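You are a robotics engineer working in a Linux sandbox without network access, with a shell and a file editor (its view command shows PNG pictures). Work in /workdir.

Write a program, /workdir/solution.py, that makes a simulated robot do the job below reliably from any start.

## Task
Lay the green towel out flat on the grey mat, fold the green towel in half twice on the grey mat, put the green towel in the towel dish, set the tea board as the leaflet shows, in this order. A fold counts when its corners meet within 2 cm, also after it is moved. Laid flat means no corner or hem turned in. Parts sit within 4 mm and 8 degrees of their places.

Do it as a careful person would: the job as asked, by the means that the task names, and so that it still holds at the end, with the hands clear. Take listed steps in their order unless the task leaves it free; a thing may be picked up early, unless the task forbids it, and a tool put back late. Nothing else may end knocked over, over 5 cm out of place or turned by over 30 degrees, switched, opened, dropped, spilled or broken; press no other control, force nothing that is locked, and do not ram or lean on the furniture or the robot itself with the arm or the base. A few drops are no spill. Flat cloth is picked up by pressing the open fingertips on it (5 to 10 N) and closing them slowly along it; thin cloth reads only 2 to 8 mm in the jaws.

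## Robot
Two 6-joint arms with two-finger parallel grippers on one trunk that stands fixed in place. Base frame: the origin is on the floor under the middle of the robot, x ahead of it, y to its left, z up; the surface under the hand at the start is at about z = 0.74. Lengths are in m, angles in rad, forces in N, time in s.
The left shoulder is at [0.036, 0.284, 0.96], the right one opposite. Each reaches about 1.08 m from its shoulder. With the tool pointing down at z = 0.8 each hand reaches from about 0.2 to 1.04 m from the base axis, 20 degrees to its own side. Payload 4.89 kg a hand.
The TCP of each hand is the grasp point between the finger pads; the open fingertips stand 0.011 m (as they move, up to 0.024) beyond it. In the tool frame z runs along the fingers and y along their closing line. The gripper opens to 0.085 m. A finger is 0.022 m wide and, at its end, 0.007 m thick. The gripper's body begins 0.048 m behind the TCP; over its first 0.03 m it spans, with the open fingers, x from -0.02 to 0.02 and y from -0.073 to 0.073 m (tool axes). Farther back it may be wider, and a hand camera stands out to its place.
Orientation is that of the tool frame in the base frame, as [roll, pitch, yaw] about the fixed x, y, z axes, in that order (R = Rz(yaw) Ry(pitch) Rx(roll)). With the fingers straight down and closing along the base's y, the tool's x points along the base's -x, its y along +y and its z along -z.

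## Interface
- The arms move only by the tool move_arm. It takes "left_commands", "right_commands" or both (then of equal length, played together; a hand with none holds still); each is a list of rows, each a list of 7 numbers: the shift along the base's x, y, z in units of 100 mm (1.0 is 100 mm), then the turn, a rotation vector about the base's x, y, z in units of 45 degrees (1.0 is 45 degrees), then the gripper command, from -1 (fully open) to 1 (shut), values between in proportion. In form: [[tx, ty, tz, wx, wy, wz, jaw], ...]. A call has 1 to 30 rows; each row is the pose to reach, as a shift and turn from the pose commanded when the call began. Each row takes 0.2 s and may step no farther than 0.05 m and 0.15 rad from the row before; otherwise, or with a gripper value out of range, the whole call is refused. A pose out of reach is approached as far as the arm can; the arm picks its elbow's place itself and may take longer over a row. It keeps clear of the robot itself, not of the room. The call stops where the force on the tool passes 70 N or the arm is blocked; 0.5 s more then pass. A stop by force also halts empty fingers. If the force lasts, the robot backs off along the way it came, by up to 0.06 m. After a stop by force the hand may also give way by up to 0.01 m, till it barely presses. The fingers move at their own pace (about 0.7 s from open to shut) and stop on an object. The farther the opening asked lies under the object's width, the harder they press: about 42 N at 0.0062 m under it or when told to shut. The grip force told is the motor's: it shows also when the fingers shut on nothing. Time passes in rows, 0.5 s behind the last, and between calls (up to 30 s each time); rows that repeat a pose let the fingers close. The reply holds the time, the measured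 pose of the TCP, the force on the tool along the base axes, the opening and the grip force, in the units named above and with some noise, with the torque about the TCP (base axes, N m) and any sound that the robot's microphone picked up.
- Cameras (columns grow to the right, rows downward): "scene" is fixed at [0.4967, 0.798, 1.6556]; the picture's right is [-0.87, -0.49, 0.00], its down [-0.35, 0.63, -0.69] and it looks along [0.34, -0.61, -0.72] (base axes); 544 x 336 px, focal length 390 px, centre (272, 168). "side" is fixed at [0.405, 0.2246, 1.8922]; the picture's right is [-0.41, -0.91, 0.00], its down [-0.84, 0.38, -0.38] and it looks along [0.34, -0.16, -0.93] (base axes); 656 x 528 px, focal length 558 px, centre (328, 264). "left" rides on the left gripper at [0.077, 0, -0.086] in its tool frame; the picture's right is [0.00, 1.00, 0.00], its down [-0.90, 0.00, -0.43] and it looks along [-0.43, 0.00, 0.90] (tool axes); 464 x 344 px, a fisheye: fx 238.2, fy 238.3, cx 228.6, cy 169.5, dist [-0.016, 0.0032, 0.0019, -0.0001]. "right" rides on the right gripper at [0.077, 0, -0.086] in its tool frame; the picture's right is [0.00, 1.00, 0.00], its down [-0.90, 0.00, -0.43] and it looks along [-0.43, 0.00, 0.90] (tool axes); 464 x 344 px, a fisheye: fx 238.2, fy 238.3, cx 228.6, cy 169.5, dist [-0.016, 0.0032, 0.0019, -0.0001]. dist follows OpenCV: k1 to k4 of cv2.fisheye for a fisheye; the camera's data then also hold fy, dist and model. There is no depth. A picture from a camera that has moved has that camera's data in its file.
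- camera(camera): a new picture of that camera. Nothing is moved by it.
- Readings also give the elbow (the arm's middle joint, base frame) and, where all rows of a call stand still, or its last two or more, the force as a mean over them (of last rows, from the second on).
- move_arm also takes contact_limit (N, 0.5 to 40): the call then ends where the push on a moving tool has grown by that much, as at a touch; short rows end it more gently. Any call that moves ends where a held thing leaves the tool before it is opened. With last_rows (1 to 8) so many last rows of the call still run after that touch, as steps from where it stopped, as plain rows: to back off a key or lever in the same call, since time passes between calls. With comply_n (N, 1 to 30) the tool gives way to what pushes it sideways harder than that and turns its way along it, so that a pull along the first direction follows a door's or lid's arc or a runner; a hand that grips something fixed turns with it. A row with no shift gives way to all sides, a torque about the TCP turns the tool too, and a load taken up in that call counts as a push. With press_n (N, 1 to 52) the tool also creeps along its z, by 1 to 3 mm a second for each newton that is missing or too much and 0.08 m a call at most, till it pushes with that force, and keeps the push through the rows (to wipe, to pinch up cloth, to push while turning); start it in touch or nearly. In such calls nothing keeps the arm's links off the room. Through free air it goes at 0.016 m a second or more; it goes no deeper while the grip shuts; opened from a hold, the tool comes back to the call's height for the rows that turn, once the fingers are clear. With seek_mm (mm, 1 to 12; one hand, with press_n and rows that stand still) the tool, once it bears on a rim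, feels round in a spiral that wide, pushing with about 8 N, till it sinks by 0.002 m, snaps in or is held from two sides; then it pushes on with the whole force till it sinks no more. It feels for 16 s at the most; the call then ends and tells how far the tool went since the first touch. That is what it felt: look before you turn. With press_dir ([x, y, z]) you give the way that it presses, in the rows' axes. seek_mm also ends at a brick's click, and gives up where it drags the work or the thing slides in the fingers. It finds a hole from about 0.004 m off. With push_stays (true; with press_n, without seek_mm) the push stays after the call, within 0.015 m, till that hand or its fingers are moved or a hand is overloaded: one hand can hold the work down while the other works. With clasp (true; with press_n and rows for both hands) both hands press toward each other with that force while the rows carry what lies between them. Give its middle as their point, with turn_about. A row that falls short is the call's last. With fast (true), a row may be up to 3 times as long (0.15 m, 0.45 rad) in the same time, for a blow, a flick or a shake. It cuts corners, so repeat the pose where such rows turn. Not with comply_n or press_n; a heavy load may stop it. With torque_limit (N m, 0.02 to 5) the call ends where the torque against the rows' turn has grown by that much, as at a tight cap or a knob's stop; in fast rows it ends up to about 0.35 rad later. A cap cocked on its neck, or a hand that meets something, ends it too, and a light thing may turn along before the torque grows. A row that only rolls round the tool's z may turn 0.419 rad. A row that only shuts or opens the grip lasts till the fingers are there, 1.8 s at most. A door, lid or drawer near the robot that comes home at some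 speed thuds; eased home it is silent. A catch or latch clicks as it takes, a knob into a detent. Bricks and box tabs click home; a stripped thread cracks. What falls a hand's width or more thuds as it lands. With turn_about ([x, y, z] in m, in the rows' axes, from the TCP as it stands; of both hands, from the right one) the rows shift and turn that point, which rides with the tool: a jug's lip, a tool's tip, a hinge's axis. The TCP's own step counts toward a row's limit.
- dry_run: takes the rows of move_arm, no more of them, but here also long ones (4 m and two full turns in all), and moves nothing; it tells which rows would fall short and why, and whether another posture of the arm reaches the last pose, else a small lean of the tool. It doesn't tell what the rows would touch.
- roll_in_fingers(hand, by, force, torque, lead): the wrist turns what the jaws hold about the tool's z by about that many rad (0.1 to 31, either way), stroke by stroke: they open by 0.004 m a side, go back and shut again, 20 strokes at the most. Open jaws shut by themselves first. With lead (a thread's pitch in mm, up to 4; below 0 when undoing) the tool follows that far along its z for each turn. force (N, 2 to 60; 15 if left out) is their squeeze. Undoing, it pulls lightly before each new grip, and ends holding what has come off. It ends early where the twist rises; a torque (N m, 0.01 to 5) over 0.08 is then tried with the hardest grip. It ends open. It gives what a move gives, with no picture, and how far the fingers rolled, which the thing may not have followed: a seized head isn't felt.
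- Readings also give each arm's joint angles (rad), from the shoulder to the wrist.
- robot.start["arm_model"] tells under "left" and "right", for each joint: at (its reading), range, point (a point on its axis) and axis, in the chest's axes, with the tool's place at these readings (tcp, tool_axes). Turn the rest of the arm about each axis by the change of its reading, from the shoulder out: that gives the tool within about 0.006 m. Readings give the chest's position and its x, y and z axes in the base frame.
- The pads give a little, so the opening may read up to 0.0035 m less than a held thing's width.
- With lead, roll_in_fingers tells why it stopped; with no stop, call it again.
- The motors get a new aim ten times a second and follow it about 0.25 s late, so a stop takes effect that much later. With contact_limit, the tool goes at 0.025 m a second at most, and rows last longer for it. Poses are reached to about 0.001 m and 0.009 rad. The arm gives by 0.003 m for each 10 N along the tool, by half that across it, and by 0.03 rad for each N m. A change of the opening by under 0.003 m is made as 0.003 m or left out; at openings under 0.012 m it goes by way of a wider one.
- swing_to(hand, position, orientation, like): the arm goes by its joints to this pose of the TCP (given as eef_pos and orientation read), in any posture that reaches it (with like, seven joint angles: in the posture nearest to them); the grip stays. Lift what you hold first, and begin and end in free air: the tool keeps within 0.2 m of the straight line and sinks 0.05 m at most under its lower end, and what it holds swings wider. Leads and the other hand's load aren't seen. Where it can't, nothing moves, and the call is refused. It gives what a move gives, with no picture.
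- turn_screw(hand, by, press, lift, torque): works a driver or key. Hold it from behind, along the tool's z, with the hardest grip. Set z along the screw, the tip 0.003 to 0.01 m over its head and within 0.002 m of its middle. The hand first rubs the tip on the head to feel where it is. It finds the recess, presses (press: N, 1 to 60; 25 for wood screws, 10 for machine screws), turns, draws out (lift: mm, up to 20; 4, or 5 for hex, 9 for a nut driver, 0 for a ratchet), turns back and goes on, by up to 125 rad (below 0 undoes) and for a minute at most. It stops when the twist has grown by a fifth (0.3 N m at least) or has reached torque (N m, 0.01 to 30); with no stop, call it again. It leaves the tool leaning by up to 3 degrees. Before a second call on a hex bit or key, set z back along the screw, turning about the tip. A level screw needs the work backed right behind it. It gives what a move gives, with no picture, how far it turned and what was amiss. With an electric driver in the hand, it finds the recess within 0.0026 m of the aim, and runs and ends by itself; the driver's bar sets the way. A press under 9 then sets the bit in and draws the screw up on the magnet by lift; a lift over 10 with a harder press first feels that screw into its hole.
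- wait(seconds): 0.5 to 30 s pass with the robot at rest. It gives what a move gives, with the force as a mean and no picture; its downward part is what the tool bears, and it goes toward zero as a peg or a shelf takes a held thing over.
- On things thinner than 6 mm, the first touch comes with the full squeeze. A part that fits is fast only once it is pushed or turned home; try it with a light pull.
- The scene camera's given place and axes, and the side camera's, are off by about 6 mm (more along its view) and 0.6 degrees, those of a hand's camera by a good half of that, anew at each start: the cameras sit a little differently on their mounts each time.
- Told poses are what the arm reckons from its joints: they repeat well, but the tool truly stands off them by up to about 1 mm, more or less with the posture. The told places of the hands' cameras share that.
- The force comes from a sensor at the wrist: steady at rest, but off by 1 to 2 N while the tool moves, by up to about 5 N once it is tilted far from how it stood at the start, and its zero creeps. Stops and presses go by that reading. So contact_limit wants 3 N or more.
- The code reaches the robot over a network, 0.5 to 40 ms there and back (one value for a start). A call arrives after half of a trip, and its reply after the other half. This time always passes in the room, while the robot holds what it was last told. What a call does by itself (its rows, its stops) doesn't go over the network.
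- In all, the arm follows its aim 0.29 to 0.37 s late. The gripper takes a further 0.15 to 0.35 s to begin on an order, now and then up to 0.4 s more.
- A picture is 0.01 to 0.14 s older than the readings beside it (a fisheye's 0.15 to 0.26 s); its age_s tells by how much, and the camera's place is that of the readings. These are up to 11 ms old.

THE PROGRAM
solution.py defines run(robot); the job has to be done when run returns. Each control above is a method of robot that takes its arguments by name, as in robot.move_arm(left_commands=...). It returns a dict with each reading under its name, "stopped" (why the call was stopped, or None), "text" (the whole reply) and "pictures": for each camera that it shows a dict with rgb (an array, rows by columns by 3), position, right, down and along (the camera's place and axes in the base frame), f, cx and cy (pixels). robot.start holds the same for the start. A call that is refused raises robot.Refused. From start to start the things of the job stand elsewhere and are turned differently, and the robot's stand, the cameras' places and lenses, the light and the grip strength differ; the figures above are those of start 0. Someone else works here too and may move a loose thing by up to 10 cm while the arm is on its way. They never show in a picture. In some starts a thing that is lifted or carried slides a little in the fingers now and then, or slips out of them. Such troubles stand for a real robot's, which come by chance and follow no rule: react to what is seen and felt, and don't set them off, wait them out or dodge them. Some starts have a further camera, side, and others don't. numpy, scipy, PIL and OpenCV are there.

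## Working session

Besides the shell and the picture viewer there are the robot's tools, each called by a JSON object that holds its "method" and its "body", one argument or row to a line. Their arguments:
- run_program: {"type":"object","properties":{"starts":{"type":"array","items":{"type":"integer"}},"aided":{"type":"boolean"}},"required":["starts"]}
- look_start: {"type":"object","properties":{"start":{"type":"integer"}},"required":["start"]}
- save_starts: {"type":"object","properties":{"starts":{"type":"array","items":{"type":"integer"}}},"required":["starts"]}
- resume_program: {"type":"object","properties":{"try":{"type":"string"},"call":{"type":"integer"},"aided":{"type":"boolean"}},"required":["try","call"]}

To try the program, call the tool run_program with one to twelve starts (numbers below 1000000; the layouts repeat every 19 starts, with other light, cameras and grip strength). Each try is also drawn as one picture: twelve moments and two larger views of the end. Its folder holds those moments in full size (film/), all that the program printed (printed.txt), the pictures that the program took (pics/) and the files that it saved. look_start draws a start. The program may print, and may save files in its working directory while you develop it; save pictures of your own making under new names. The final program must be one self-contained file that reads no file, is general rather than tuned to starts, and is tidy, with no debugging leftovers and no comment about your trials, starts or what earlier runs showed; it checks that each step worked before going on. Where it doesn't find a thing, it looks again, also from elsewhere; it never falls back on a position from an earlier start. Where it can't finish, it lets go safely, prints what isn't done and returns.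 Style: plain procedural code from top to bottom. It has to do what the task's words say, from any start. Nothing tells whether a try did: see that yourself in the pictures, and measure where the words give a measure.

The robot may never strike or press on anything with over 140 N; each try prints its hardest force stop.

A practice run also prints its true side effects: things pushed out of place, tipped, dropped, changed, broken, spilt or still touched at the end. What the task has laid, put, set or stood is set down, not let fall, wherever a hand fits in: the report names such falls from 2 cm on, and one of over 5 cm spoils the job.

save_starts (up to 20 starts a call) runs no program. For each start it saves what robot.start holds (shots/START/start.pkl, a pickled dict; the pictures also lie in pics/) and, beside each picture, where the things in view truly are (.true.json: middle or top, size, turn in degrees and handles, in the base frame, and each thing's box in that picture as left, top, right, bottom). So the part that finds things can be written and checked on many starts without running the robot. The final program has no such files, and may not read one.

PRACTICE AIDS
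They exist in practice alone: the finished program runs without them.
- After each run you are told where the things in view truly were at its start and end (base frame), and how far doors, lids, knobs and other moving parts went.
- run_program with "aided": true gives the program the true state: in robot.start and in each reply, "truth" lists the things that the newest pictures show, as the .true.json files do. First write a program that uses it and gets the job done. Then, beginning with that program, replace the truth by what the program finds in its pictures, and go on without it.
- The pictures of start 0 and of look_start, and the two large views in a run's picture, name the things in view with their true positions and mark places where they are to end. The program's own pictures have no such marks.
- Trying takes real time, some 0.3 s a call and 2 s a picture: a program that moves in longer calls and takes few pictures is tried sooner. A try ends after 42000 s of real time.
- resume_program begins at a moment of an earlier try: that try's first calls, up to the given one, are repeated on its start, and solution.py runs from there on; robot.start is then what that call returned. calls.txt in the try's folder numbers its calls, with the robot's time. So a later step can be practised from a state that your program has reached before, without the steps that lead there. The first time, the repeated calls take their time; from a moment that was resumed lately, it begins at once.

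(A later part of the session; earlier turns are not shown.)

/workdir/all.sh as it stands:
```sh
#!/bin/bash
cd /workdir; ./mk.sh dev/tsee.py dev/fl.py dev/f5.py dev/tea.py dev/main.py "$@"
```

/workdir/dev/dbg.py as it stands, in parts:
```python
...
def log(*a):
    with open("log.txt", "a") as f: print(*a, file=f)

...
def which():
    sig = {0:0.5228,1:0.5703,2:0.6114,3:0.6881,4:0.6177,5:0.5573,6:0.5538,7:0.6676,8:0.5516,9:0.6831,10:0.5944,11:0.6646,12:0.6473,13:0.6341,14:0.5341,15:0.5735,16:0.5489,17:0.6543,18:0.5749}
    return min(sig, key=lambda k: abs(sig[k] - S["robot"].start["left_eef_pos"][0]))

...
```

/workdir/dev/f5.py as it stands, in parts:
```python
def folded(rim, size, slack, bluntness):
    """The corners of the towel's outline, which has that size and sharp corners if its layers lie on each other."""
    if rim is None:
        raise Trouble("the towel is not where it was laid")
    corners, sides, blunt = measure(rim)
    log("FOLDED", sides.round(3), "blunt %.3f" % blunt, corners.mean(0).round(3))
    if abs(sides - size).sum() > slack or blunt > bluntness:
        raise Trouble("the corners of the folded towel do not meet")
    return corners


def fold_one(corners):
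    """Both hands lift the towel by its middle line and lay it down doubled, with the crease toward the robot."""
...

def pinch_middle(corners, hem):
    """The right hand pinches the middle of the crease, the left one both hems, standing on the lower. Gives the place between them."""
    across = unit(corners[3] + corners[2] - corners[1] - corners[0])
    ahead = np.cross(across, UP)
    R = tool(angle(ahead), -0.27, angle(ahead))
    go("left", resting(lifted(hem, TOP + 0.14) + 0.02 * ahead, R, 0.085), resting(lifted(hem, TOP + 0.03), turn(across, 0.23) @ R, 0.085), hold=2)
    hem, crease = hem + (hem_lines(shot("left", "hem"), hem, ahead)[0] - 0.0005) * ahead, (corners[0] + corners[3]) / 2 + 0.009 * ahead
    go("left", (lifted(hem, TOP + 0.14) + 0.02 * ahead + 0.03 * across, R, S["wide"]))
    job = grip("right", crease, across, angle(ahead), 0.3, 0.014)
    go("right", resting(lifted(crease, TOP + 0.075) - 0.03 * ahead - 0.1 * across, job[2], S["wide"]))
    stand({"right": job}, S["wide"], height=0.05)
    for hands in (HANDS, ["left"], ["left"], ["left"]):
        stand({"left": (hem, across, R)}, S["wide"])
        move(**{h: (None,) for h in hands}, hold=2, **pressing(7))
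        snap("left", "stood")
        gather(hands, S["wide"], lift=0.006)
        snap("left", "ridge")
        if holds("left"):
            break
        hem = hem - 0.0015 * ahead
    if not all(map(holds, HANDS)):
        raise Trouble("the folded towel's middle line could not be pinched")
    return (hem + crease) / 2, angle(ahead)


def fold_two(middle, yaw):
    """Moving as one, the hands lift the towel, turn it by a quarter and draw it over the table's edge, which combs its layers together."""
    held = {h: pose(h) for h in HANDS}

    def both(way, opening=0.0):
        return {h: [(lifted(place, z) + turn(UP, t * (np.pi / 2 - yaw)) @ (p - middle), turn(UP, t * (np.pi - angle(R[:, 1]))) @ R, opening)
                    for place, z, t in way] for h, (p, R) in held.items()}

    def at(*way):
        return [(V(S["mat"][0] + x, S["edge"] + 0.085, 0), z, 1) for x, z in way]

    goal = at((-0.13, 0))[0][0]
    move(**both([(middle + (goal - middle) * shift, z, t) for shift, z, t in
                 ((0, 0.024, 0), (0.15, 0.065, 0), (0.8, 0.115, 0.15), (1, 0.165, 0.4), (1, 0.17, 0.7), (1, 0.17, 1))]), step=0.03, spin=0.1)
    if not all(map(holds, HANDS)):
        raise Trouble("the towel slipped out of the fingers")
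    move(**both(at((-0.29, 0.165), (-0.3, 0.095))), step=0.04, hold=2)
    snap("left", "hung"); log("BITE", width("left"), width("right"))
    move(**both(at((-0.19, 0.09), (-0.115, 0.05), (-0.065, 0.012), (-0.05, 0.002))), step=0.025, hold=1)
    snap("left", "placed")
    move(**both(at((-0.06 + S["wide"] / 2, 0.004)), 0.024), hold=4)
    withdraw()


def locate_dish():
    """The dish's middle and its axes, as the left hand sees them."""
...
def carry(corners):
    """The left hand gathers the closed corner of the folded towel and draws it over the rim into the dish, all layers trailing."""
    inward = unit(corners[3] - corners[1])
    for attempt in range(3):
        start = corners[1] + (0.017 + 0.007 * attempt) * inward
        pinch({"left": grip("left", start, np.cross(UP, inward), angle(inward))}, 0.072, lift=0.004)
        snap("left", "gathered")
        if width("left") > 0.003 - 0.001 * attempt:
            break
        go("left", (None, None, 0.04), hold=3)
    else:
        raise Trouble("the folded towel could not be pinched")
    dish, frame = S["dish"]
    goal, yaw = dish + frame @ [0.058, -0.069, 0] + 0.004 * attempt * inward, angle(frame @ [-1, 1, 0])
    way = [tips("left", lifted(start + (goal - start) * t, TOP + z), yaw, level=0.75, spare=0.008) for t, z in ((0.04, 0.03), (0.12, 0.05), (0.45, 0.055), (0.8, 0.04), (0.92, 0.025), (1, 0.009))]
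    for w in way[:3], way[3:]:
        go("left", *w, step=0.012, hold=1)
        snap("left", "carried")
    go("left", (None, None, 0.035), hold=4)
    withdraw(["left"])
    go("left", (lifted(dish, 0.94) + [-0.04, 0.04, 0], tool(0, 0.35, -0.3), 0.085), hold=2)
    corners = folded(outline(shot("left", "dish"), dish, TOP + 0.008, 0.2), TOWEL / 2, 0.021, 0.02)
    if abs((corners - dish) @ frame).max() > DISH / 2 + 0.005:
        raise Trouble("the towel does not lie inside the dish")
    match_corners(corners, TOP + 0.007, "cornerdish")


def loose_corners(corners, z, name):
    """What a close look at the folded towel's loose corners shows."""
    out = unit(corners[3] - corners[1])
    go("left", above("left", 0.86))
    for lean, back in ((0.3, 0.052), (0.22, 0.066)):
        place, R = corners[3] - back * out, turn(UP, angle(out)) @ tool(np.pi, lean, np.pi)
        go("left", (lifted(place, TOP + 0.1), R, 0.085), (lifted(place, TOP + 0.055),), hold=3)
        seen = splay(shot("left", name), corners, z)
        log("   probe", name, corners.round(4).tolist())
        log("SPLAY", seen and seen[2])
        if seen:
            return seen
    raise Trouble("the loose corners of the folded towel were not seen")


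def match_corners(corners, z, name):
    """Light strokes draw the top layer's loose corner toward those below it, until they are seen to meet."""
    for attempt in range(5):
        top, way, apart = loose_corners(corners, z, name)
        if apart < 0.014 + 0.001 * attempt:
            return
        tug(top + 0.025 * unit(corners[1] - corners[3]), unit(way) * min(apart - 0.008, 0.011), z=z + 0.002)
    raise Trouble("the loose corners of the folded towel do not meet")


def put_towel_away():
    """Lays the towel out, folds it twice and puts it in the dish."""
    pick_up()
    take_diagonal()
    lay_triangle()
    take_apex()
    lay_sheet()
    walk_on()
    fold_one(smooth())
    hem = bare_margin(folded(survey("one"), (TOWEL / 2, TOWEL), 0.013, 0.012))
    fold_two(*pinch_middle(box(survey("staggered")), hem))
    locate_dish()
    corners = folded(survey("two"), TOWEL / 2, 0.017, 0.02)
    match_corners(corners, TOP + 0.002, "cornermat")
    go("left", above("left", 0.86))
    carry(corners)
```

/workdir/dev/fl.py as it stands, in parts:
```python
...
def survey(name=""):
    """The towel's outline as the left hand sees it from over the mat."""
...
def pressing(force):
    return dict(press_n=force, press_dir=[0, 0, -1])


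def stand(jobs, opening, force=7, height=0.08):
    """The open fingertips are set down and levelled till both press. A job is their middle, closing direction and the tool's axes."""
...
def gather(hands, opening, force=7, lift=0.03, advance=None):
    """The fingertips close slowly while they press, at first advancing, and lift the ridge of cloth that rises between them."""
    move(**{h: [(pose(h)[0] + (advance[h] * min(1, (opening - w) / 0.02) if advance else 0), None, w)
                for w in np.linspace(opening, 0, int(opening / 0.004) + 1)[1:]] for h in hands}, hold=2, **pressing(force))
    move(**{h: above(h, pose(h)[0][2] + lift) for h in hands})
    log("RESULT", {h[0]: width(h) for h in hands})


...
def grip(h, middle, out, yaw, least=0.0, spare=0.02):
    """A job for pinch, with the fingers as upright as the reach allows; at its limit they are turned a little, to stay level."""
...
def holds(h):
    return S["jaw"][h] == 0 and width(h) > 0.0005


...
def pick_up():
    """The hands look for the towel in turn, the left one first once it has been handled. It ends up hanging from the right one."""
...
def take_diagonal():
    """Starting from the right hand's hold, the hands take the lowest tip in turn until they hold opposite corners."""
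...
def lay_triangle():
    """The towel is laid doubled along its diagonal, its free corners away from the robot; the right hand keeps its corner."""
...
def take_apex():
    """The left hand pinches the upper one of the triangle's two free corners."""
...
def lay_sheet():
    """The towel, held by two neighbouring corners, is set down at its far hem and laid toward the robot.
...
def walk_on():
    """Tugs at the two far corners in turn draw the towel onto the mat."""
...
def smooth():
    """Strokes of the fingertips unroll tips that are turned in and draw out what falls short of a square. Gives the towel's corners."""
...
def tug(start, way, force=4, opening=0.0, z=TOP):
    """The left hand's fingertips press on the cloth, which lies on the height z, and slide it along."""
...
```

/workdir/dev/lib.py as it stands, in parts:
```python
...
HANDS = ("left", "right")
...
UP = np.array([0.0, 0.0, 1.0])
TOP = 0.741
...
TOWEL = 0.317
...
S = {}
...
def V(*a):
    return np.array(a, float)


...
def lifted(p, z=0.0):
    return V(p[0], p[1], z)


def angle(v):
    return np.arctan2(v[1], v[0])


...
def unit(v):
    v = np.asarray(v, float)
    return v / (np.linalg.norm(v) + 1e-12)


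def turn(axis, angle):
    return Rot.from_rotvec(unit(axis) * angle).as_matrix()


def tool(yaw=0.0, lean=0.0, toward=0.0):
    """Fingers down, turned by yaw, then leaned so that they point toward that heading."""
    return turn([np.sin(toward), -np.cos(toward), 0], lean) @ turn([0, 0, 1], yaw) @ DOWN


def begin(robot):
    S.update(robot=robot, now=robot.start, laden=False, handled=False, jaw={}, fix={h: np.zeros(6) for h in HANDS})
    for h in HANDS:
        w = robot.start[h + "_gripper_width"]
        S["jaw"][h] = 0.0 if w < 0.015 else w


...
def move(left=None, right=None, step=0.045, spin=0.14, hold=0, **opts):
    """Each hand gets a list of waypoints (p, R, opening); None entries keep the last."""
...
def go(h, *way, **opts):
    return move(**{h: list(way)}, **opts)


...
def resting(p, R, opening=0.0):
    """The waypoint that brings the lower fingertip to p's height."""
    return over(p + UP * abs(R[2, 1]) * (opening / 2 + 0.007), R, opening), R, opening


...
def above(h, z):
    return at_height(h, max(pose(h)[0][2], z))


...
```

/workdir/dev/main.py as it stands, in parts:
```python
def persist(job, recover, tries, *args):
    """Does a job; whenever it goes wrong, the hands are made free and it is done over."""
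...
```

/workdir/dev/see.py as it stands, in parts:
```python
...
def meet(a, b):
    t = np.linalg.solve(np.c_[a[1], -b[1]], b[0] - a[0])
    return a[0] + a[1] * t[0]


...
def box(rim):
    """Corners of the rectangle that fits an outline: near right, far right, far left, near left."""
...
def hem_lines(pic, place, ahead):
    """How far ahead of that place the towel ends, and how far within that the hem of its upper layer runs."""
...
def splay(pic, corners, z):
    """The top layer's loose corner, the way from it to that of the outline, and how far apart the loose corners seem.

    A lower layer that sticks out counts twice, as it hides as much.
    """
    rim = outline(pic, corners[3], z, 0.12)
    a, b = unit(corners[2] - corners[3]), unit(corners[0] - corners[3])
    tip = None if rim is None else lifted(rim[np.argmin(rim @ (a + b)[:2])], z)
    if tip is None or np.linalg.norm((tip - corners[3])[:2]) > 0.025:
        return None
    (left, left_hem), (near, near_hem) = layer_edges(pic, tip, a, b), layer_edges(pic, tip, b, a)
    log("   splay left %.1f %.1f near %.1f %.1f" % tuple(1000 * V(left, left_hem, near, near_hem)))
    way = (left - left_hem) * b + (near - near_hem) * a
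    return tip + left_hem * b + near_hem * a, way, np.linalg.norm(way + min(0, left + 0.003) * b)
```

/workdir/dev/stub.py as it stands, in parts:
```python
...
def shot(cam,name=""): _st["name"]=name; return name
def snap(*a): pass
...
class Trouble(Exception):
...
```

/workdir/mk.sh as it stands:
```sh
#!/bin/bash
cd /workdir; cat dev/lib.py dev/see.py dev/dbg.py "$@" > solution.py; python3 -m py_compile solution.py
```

```bash
cd /workdir && mkdir -p dev/old/v087 && cp dev/{lib,see,tsee,fl,f5,tea,main}.py dev/old/v087/ && python3 - <<'E'
import re
p='dev/f5.py'; s=open(p).read()
def rep(a,b,n=1):
    global s
    assert s.count(a)>=1,a
    s=s.replace(a,b)
rep('abs(sides - size).sum() > slack','abs(sides - size).max() > slack')
a=s.index('def pinch_middle'); b=s.index('def fold_two')
s=s[:a]+'''def pinch_middle(corners, hem):
    """The right hand pinches the middle of the crease, the left one both hems, standing on the lower. Gives the place between them."""
    across = unit(corners[3] + corners[2] - corners[1] - corners[0])
    ahead = np.cross(across, UP)
    R, steep = (tool(angle(ahead), lean, angle(ahead)) for lean in (-0.5, -0.25))
    go("left", resting(lifted(hem, TOP + 0.14) + 0.02 * ahead, steep, 0.085), resting(lifted(hem, TOP + 0.03), R, 0.085), hold=2)
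    hem, crease = hem + (hem_lines(shot("left", "hem"), hem, ahead)[0] - 0.0015) * ahead, (corners[0] + corners[3]) / 2 + 0.011 * ahead
    go("left", (lifted(hem, TOP + 0.14) + 0.02 * ahead + 0.03 * across, steep, 0.04))
    job = grip("right", crease, across, angle(ahead), spare=0.014)
    go("right", resting(lifted(crease, TOP + 0.075) - 0.03 * ahead - 0.1 * across, job[2], 0.04))
    stand({"right": job}, 0.04, height=0.05)
    for hands in (HANDS, ["left"], ["left"], ["left"]):
        stand({"left": (hem, across, R)}, 0.04)
        move(**{h: (None,) for h in hands}, hold=2, **pressing(7))
        snap("left", "stood")
        gather(hands, 0.04, lift=0.006)
        snap("left", "ridge")
        if holds("left"):
            break
        hem = hem - 0.0015 * ahead
    if not all(map(holds, HANDS)):
        raise Trouble("the folded towel's middle line could not be pinched")
    return (hem + crease) / 2, angle(ahead)


'''+s[b:]
rep('-0.06 + S["wide"] / 2','-0.04')
a=s.index('def match_corners'); b=s.index('def put_towel_away')
s=s[:a]+'''def match_corners(corners, z, name):
    """Light strokes along the second crease draw the top layer's loose corner toward those below it, until they are seen to meet."""
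    for attempt in range(3):
        top, along, across = loose_corners(corners, z, name)
        if across > 0.0115:
            break
        if along < 0.0105 + 0.0025 * attempt:
            return
        tug(top + 0.025 * unit(corners[1] - corners[3]), unit(corners[3] - corners[0]) * min(along - 0.004, 0.012), z=z + 0.002)
    raise Trouble("the loose corners of the folded towel do not meet")


'''+s[b:]
rep('log("SPLAY", seen and seen[2])','log("SPLAY", seen and seen[1:])')
rep('TOP + 0.008, 0.2), TOWEL / 2, 0.021, 0.02)','TOP + 0.008, 0.2), TOWEL / 2 + V(0.002, -0.004), 0.012, 0.02)')
rep('(TOWEL / 2, TOWEL), 0.013, 0.012)','V(TOWEL / 2 + 0.001, TOWEL), 0.0065, 0.0125)')
rep('folded(survey("two"), TOWEL / 2, 0.017, 0.02)','folded(survey("two"), TOWEL / 2 + V(0.002, -0.001), 0.0065, 0.021)')
open(p,'w').write(s)
p='dev/see.py'; s=open(p).read()
rep('''"""The top layer's loose corner, the way from it to that of the outline, and how far apart the loose corners seem.''','''"""The top layer's loose corner, and how far it falls short of the outline along the second crease and across it.''')
rep('''    way = (left - left_hem) * b + (near - near_hem) * a
    return tip + left_hem * b + near_hem * a, way, np.linalg.norm(way + min(0, left + 0.003) * b)''','''    return tip + left_hem * b + near_hem * a, left_hem - left - min(0, left + 0.003), near_hem - near''')
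open(p,'w').write(s)
E
cat > dev/e35.py <<'E'


def bare_margin(corners):
    across = unit(corners[3] + corners[2] - corners[1] - corners[0])
    ahead = np.cross(across, UP)
    hem, crease = (corners[1] + corners[2]) / 2, (corners[0] + corners[3]) / 2
    for attempt in range(4):
        view = turn(UP, angle(ahead) + 0.6) @ tool(np.pi, 0.45, np.pi)
        go("left", above("left", 0.84), (lifted(hem, TOP + 0.08) - 0.02 * ahead, view, 0.085), (lifted(hem, TOP + 0.04) - 0.02 * ahead,), hold=2)
        end, bare = hem_lines(shot("left", "margin"), hem, ahead)
        hem = hem + end * ahead
        if bare > 0.016:
            break
        if bare > 0.008 - 0.0002 * attempt:
            return hem
        go("left", above("left", 0.84))
        stroke = min(bare - 0.0115, -0.0055)
        for side in (1, -1) if S["two"] and attempt < 2 else (0,):
            tug(crease + 0.028 * ahead + 0.1 * side * across, stroke * (ahead - 0.2 * side * across), force=7 + attempt, opening=0.07)
    raise Trouble("the lower layer's hem could not be bared")


def once(k):
    S["two"] = (which() + k) % 2
    log("ATTEMPT", k, "VARIANT", S["two"])
    pick_up()
    take_diagonal()
    lay_triangle()
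    take_apex()
    lay_sheet()
    walk_on()
    fold_one(smooth())
    hem = bare_margin(folded(survey("one"), V(TOWEL / 2 + 0.001, TOWEL), 0.0065, 0.0125))
    fold_two(*pinch_middle(box(survey("staggered")), hem))
    if k > 1:
        locate_dish()
    corners = folded(survey("two"), TOWEL / 2 + V(0.002, -0.001), 0.0065, 0.021)
    match_corners(corners, TOP + 0.002, "cornermat")
    go("left", above("left", 0.86))
    if k > 1:
        carry(corners)
    raise Trouble("DONE")


def run(robot):
    begin(robot)
    persist(locate_mat, None, 3)
    for k in range(4):
        with contextlib.suppress(Trouble):
            persist(once, put_down if k < 3 else None, 1, k)
E
./all.sh && python3 dev/fake.py 0 1 7 2>&1 | tail -12; ./all.sh dev/e35.py && python3 dev/fake.py 0 7 6 2>&1 | tail -22
```

```text
SPLAY (array([0.   , 0.015, 0.   ]), 0.02)
put_towel_away, attempt 13: the loose corners of the folded towel do not meet
put_towel_away, attempt 14: The truth value of an array with more than one element is ambiguous. Use a.any() or a.all()
('the loose corners of the folded towel do not meet',) ['return job(*args)', 'match_corners(corners, TOP + 0.002, "cornermat")']
SPLAY (array([0.   , 0.015, 0.   ]), 0.02)
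put_towel_away, attempt 15: the loose corners of the folded towel do not meet
put_towel_away, attempt 16: The truth value of an array with more than one element is ambiguous. Use a.any() or a.all()
('put_towel_away failed 16 times',) []
trouble t=3787.8 wall=39  | l [0.6519, 0.4103, 0.796] F[0.0, 0.0, 0.0] w=0.085 | r [0.54, 0.05, 0.961] F[0.0, 0.0, 0.0] w=0.024
Stopped: put_towel_away failed 16 times
Not done: laying out, folding and putting away the towel; setting the tea board
7 ok 3795 gap [0.057, 207.0, 0.0, 4.0] spare {'left': [0.035, 133.0], 'right': [0.001, 12.0]}
trouble t=879.9 wall=9  | l [0.6519, 0.4103, 0.796] F[0.0, 0.0, 0.0] w=0.085 | r [0.54, 0.05, 0.961] F[0.0, 0.0, 0.0] w=0.024
once, attempt 1: The truth value of an array with more than one element is ambiguous. Use a.any() or a.all()
('once failed 1 times',) []
trouble t=1103.6 wall=11  | l [0.6519, 0.4103, 0.796] F[0.0, 0.0, 0.0] w=0.085 | r [0.54, 0.05, 0.961] F[0.0, 0.0, 0.0] w=0.024
7 ok 1104 gap [0.057, 211.0, 0.0, 4.0] spare {'left': [0.035, 133.0], 'right': [0.001, 12.0]}
('the loose corners of the folded towel do not meet',) ['return job(*args)', 'match_corners(corners, TOP + 0.002, "cornermat")']
SPLAY (array([0.   , 0.015, 0.   ]), 0.02)
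once, attempt 1: the loose corners of the folded towel do not meet
('once failed 1 times',) []
trouble t=430.8 wall=4  | l [0.6519, 0.2103, 0.796] F[0.0, 0.0, 0.0] w=0.085 | r [0.54, -0.15, 0.961] F[0.0, 0.0, 0.0] w=0.024
once, attempt 1: The truth value of an array with more than one element is ambiguous. Use a.any() or a.all()
('once failed 1 times',) []
trouble t=652.2 wall=6  | l [0.6519, 0.2103, 0.796] F[0.0, 0.0, 0.0] w=0.085 | r [0.54, -0.15, 0.961] F[0.0, 0.0, 0.0] w=0.024
('the loose corners of the folded towel do not meet',) ['return job(*args)', 'match_corners(corners, TOP + 0.002, "cornermat")']
SPLAY (array([0.   , 0.015, 0.   ]), 0.02)
once, attempt 1: the loose corners of the folded towel do not meet
('once failed 1 times',) []
trouble t=876.3 wall=9  | l [0.6519, 0.2103, 0.796] F[0.0, 0.0, 0.0] w=0.085 | r [0.54, -0.15, 0.961] F[0.0, 0.0, 0.0] w=0.024
once, attempt 1: The truth value of an array with more than one element is ambiguous. Use a.any() or a.all()
('once failed 1 times',) []
trouble t=1100.4 wall=11  | l [0.6519, 0.2103, 0.796] F[0.0, 0.0, 0.0] w=0.085 | r [0.54, -0.15, 0.961] F[0.0, 0.0, 0.0] w=0.024
6 ok 1100 gap [0.03, 44.0, 5.0, 3.0] spare {'left': [0.015, 116.0], 'right': [0.017, 11.0]}
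```

```bash
cd /workdir && cat dev/fake.py
```

```text
"""Kinematic stand-in for the robot: runs solution.py offline to catch errors in paths."""
import sys, pickle, json, glob, os, numpy as np
from scipy.spatial.transform import Rotation as Rot
def segd(a,b,c,d):
    t=np.linspace(0,1,9)[:,None]; return np.linalg.norm((a+(b-a)*t)[:,None]-(c+(d-c)*t)[None],axis=-1).min()
class Fake:
    class Refused(Exception): pass
    def __init__(s, i, g, t0=None):
        s.start = pickle.load(open(f'/workdir/shots/{i}/start.pkl','rb')); s.g=g
        th={}
        for f in glob.glob(f'/workdir/shots/{i}/pics/*.true.json'):
            for t in json.load(open(f))['things']: th[(t['name'],str(t.get('centre',t.get('top'))))]=t
        s.start['truth']=list(th.values()); s.now=dict(s.start); s.held=None; s.gap=(9,); s.spare={'left':(9,),'right':(9,)}; s.n=0
    def caps(s,h,p,R):
        k=s.g['links'](h,p,R); b=np.array([.06,.42 if h=='left' else -.42,.96]); m=k['end']+k['across']*.134
        s.spare[h]=min(s.spare[h],(round(k['spare'],3),s.n))
        o=k['across']*.138
        return [(b+o,k['elbow']+o,.06),(k['elbow']+o,k['elbow'],.06),(k['elbow'],k['end'],.05),(k['end'],m,.05),(m,k['wrist'],.05),(k['wrist'],p-.06*R[:,2],.045),(p-.06*R[:,2],p,.012),(p-.055*R[:,2]-.05*R[:,1],p-.055*R[:,2]+.05*R[:,1],.018),(p-.09*R[:,2],p-.09*R[:,2]+.08*R[:,0],.022)]
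    def move_arm(s, **k):
        n=dict(s.now); s.n+=1; P={}
        N=len(k.get('left_commands') or k.get('right_commands'))
        for h in ('left','right'):
            rows=k.get(h+'_commands'); p0=np.array(n[h+'_eef_pos']); R0=Rot.from_euler('xyz',n[h+'_orientation'])
            P[h]=[(p0,R0.as_matrix())]*N
            if rows:
                a=np.array([[0]*7]+rows,float); f=3 if k.get('fast') else 1
                assert len(rows)<=30 and np.linalg.norm(np.diff(a[:,:3],axis=0),axis=1).max()<=0.5*f
                P[h]=[(p0+r[:3]*.1,(Rot.from_rotvec(r[3:6]*np.pi/4)*R0).as_matrix()) for r in a[1:]]
                n[h+'_eef_pos']=P[h][-1][0].round(4).tolist()
                n[h+'_orientation']=Rot.from_matrix(P[h][-1][1]).as_euler('xyz').tolist()
                n[h+'_gripper_width']=max(0.0015,(1-a[-1,6])*.0425); n['time_s']=s.now['time_s']+.2*len(rows)+.5
                if a[-1,6]>.9 and s.now[h+'_gripper_width']>0.01: s.held=h
        for l,r in zip(P['left'],P['right']):
            A,B=s.caps('left',*l),s.caps('right',*r)
            s.gap=min(s.gap,min((round(segd(a[0],a[1],b[0],b[1])-a[2]-b[2]+0.02*(i>=5 and j>=3),3),s.n,i,j) for i,a in enumerate(A) for j,b in enumerate(B)))
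        if s.gap[0]<0.03 and s.gap[1]==s.n:
            import traceback; key=tuple(f.name for f in traceback.extract_stack()[3:-2])[:3]
            if key not in s.__dict__.setdefault('told',set()): s.told.add(key); print('   gap',float(s.gap[0]),s.gap[1:],key,np.round(l[0],3),np.round(r[0],3))
        if s.gap[0]<0.03: s.gap=(9,)
        if s.held:
            p=np.array(n[s.held+'_eef_pos'])
            for t in n['truth']:
                if t['name']=='green towel': t['own_corners']=(np.array([[0,0,-(.41 if p[2]>1.35 else .16)],[.05,0,-.15],[0,.05,-.1],[0,0,0]])+p).tolist()
        s.now=n; return n
    def camera(s, camera): return s.now
    def wait(s, seconds): return s.now
if __name__=='__main__':
    os.makedirs('/tmp/fake',exist_ok=True); os.chdir('/tmp/fake')
    for i in map(int,sys.argv[1:]):
        if os.path.exists('log.txt'): os.remove('log.txt')
        g={}; exec(compile(open('/workdir/solution.py').read(),'solution.py','exec'),g); r=Fake(i,g); g['_fake']=r
        if os.path.exists('/workdir/dev/stub.py'): exec(open('/workdir/dev/stub.py').read(),g)
        try: g['run'](r); print(i,'ok',round(r.now['time_s']),'gap',[float(x) for x in r.gap],'spare',{h:[float(x) for x in v] for h,v in r.spare.items()})
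        except Exception as e:
            import traceback; print(i,repr(e),[f.line[:70] for f in traceback.extract_tb(e.__traceback__)[1:4]]); print(open('log.txt').read().split('\n')[-2][:300])
```

```bash
cd /workdir && grep -n "splay" -A3 dev/stub.py | head; sed -i 's/V(0, *0*\.015, *0), *\(.*\)$/\1/' /dev/null; cat dev/stub.py | cut -c1-220
```

```text
44:def splay(p,c,z):
45-    _st["sp"]=_st.get("sp",0)+1; return c[3]-[0,.015,0],V(0,.015,0),0.02 if _st["sp"]%2 else 0.01
import json as _j, glob as _g
_st={"k":0}
_my=truth("grey mat",_fake.start)[0]["top"][1]
def shot(cam,name=""): _st["name"]=name; return name
def snap(*a): pass
def find_mat(p,c): return V(.81,_my,0),0.0
def find_dish(p,c): return V(.885,_my-.343,0),0.0
def find_board(p,c): return V(.67,.113 if which() in (1,4) else _my-.315,0),1.6
def calibrate(p,m,y,d): return np.zeros(6),m,y
def towel_mask(pic,c,half,z):
    t=truth("green towel",_fake.start)[0]["centre"] if not _st.get("again") else _st["again"]; X,Y=np.meshgrid(*[np.arange(-half,half,.001)]*2)
    return np.hypot(X+c[0]-t[0],Y+c[1]-t[1])<.07
def hanging_tip(pics,top):
    _st["k"]+=1
    return top-[0,0,(.3 if top[1]<_my-.2 and top[0]>.72 else .33 if _st["k"]<4 and _st.get("twice") else .42)]
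_st["twice"]=True
def outline(pic, c, *a, **k):
    x,y=.77,_my-.01; way=1
    if pic=="dish" and not _st.get("again"):
        _st["again"]=[(.885,_my-.343),(.7,_my),(.85,_my+.1)][which()%3]; _st["w"]=-1; return None
    if pic=="triangle":
        A=V(0.60,_my-0.2); P=[A,A+0.3*flat(1.36-.78)[:2],A+.424*flat(1.36)[:2]]
    elif pic in ("walk","spread"):
        _st["w"]=_st.get("w",-1)+1; n=_st["w"]; y=S["lane"]; a=min(.938,.82+.05*((n+1)//2)); b=min(.9385,.821+.05*(n//2))
        P=[V(.62,y-.158),V(a,y-.158),V(b,y+.158),V(.62,y+.158)]
    elif pic=="smooth":
        _st["s"]=n=_st.get("s",-1)+1; y=S["lane"]; P=[V(.62,y-.158),V(.936,y-.158),V(.936,y+.158),V(.62,y+.158)]
        if n<4: P[n:n+1]=[P[n]+.02*unit(P[n-1]-P[n]),P[n]+.02*unit(P[(n+1)%4]-P[n])]
        elif n<8: m=(P[n-4]+P[(n-3)%4])/2; P.insert(n-3,m+.022*unit(np.mean(P,0)-m))
    else:
        x0,x1,y0,y1={"dish":(.806,.964,_my-.422,_my-.264),"over":(.55,.81,y-.158,y+.158),"flat":(x-.158,x+.158,y-.158,y+.158),"one":(.607,.771,S["lane"]-.158,S["lane"]+.158),"two":(.615,.778,S["edge"]+.01,S["edge"]+.172)
        P=[V(x0,y0),V(x1,y0),V(x1,y1),V(x0,y1)]
    n=len(P)
    return np.concatenate([np.linspace(P[i],P[(i+1)%n],int(np.linalg.norm(P[i]-P[(i+1)%n])*1000),endpoint=False) for i in range(n)])
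def squeezes(h): return False
def width(h): return max(0.0032,S["now"][h+"_gripper_width"])
_T=Trouble
class Trouble(Exception):
    def __init__(s,*a):
        import traceback; print(a,[f.line[:60] for f in traceback.extract_stack()[2:-2]]); print(open('log.txt').read().split('\n')[-2][:300])
def hem_lines(*a):
    _st["h"]=_st.get("h",0)+1; return 0.0,0.01*(_st["h"]>1)
def set_board(): pass
def splay(p,c,z):
    _st["sp"]=_st.get("sp",0)+1; return c[3]-[0,.015,0],V(0,.015,0),0.02 if _st["sp"]%2 else 0.01sed: couldn't edit /dev/null: not a regular file
```

```bash
cd /workdir && sed -i 's/return c\[3\]-\[0,.015,0\],V(0,.015,0),0.02 if _st\["sp"\]%2 else 0.01/return c[3]-[0,.015,0],0.02 if _st["sp"]%2 else 0.01,0.003/; s/return 0.0,0.01\*(_st\["h"\]>1)/return 0.0,0.01*(_st["h"]%3!=1)/' dev/stub.py && python3 dev/fake.py 0 7 6 1 2>&1 | grep -v "^SPLAY\|^trouble\|failed 1" | cut -c1-200 | tail -40
```

```text
('DONE',) ['return job(*args)']
once, attempt 1: DONE
('DONE',) ['return job(*args)']
once, attempt 1: DONE
('the towel is not where it was laid',) ['return job(*args)', 'carry(corners)', 'corners = folded(outline(shot("left", "dish"), dish, TOP + 0']
RESULT {'l': 0.0032}
once, attempt 1: the towel is not where it was laid
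('DONE',) ['return job(*args)']
once, attempt 1: DONE
0 ok 1349 gap [0.047, 207.0, 2.0, 4.0] spare {'left': [0.005, 512.0], 'right': [0.008, 11.0]}
('DONE',) ['return job(*args)']
once, attempt 1: DONE
('DONE',) ['return job(*args)']
once, attempt 1: DONE
('the towel is not where it was laid',) ['return job(*args)', 'carry(corners)', 'corners = folded(outline(shot("left", "dish"), dish, TOP + 0']
RESULT {'l': 0.0032}
once, attempt 1: the towel is not where it was laid
('DONE',) ['return job(*args)']
once, attempt 1: DONE
7 ok 1350 gap [0.053, 494.0, 0.0, 7.0] spare {'left': [0.007, 496.0], 'right': [0.001, 12.0]}
('DONE',) ['return job(*args)']
once, attempt 1: DONE
('DONE',) ['return job(*args)']
once, attempt 1: DONE
('the towel is not where it was laid',) ['return job(*args)', 'carry(corners)', 'corners = folded(outline(shot("left", "dish"), dish, TOP + 0']
RESULT {'l': 0.0032}
once, attempt 1: the towel is not where it was laid
('DONE',) ['return job(*args)']
once, attempt 1: DONE
6 ok 1352 gap [0.03, 44.0, 5.0, 3.0] spare {'left': [0.008, 512.0], 'right': [0.017, 11.0]}
('DONE',) ['return job(*args)']
once, attempt 1: DONE
('DONE',) ['return job(*args)']
once, attempt 1: DONE
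('the towel is not where it was laid',) ['return job(*args)', 'carry(corners)', 'corners = folded(outline(shot("left", "dish"), dish, TOP + 0']
RESULT {'l': 0.0032}
once, attempt 1: the towel is not where it was laid
('DONE',) ['return job(*args)']
once, attempt 1: DONE
1 ok 1354 gap [0.046, 211.0, 0.0, 4.0] spare {'left': [0.007, 497.0], 'right': [0.007, 23.0]}
```

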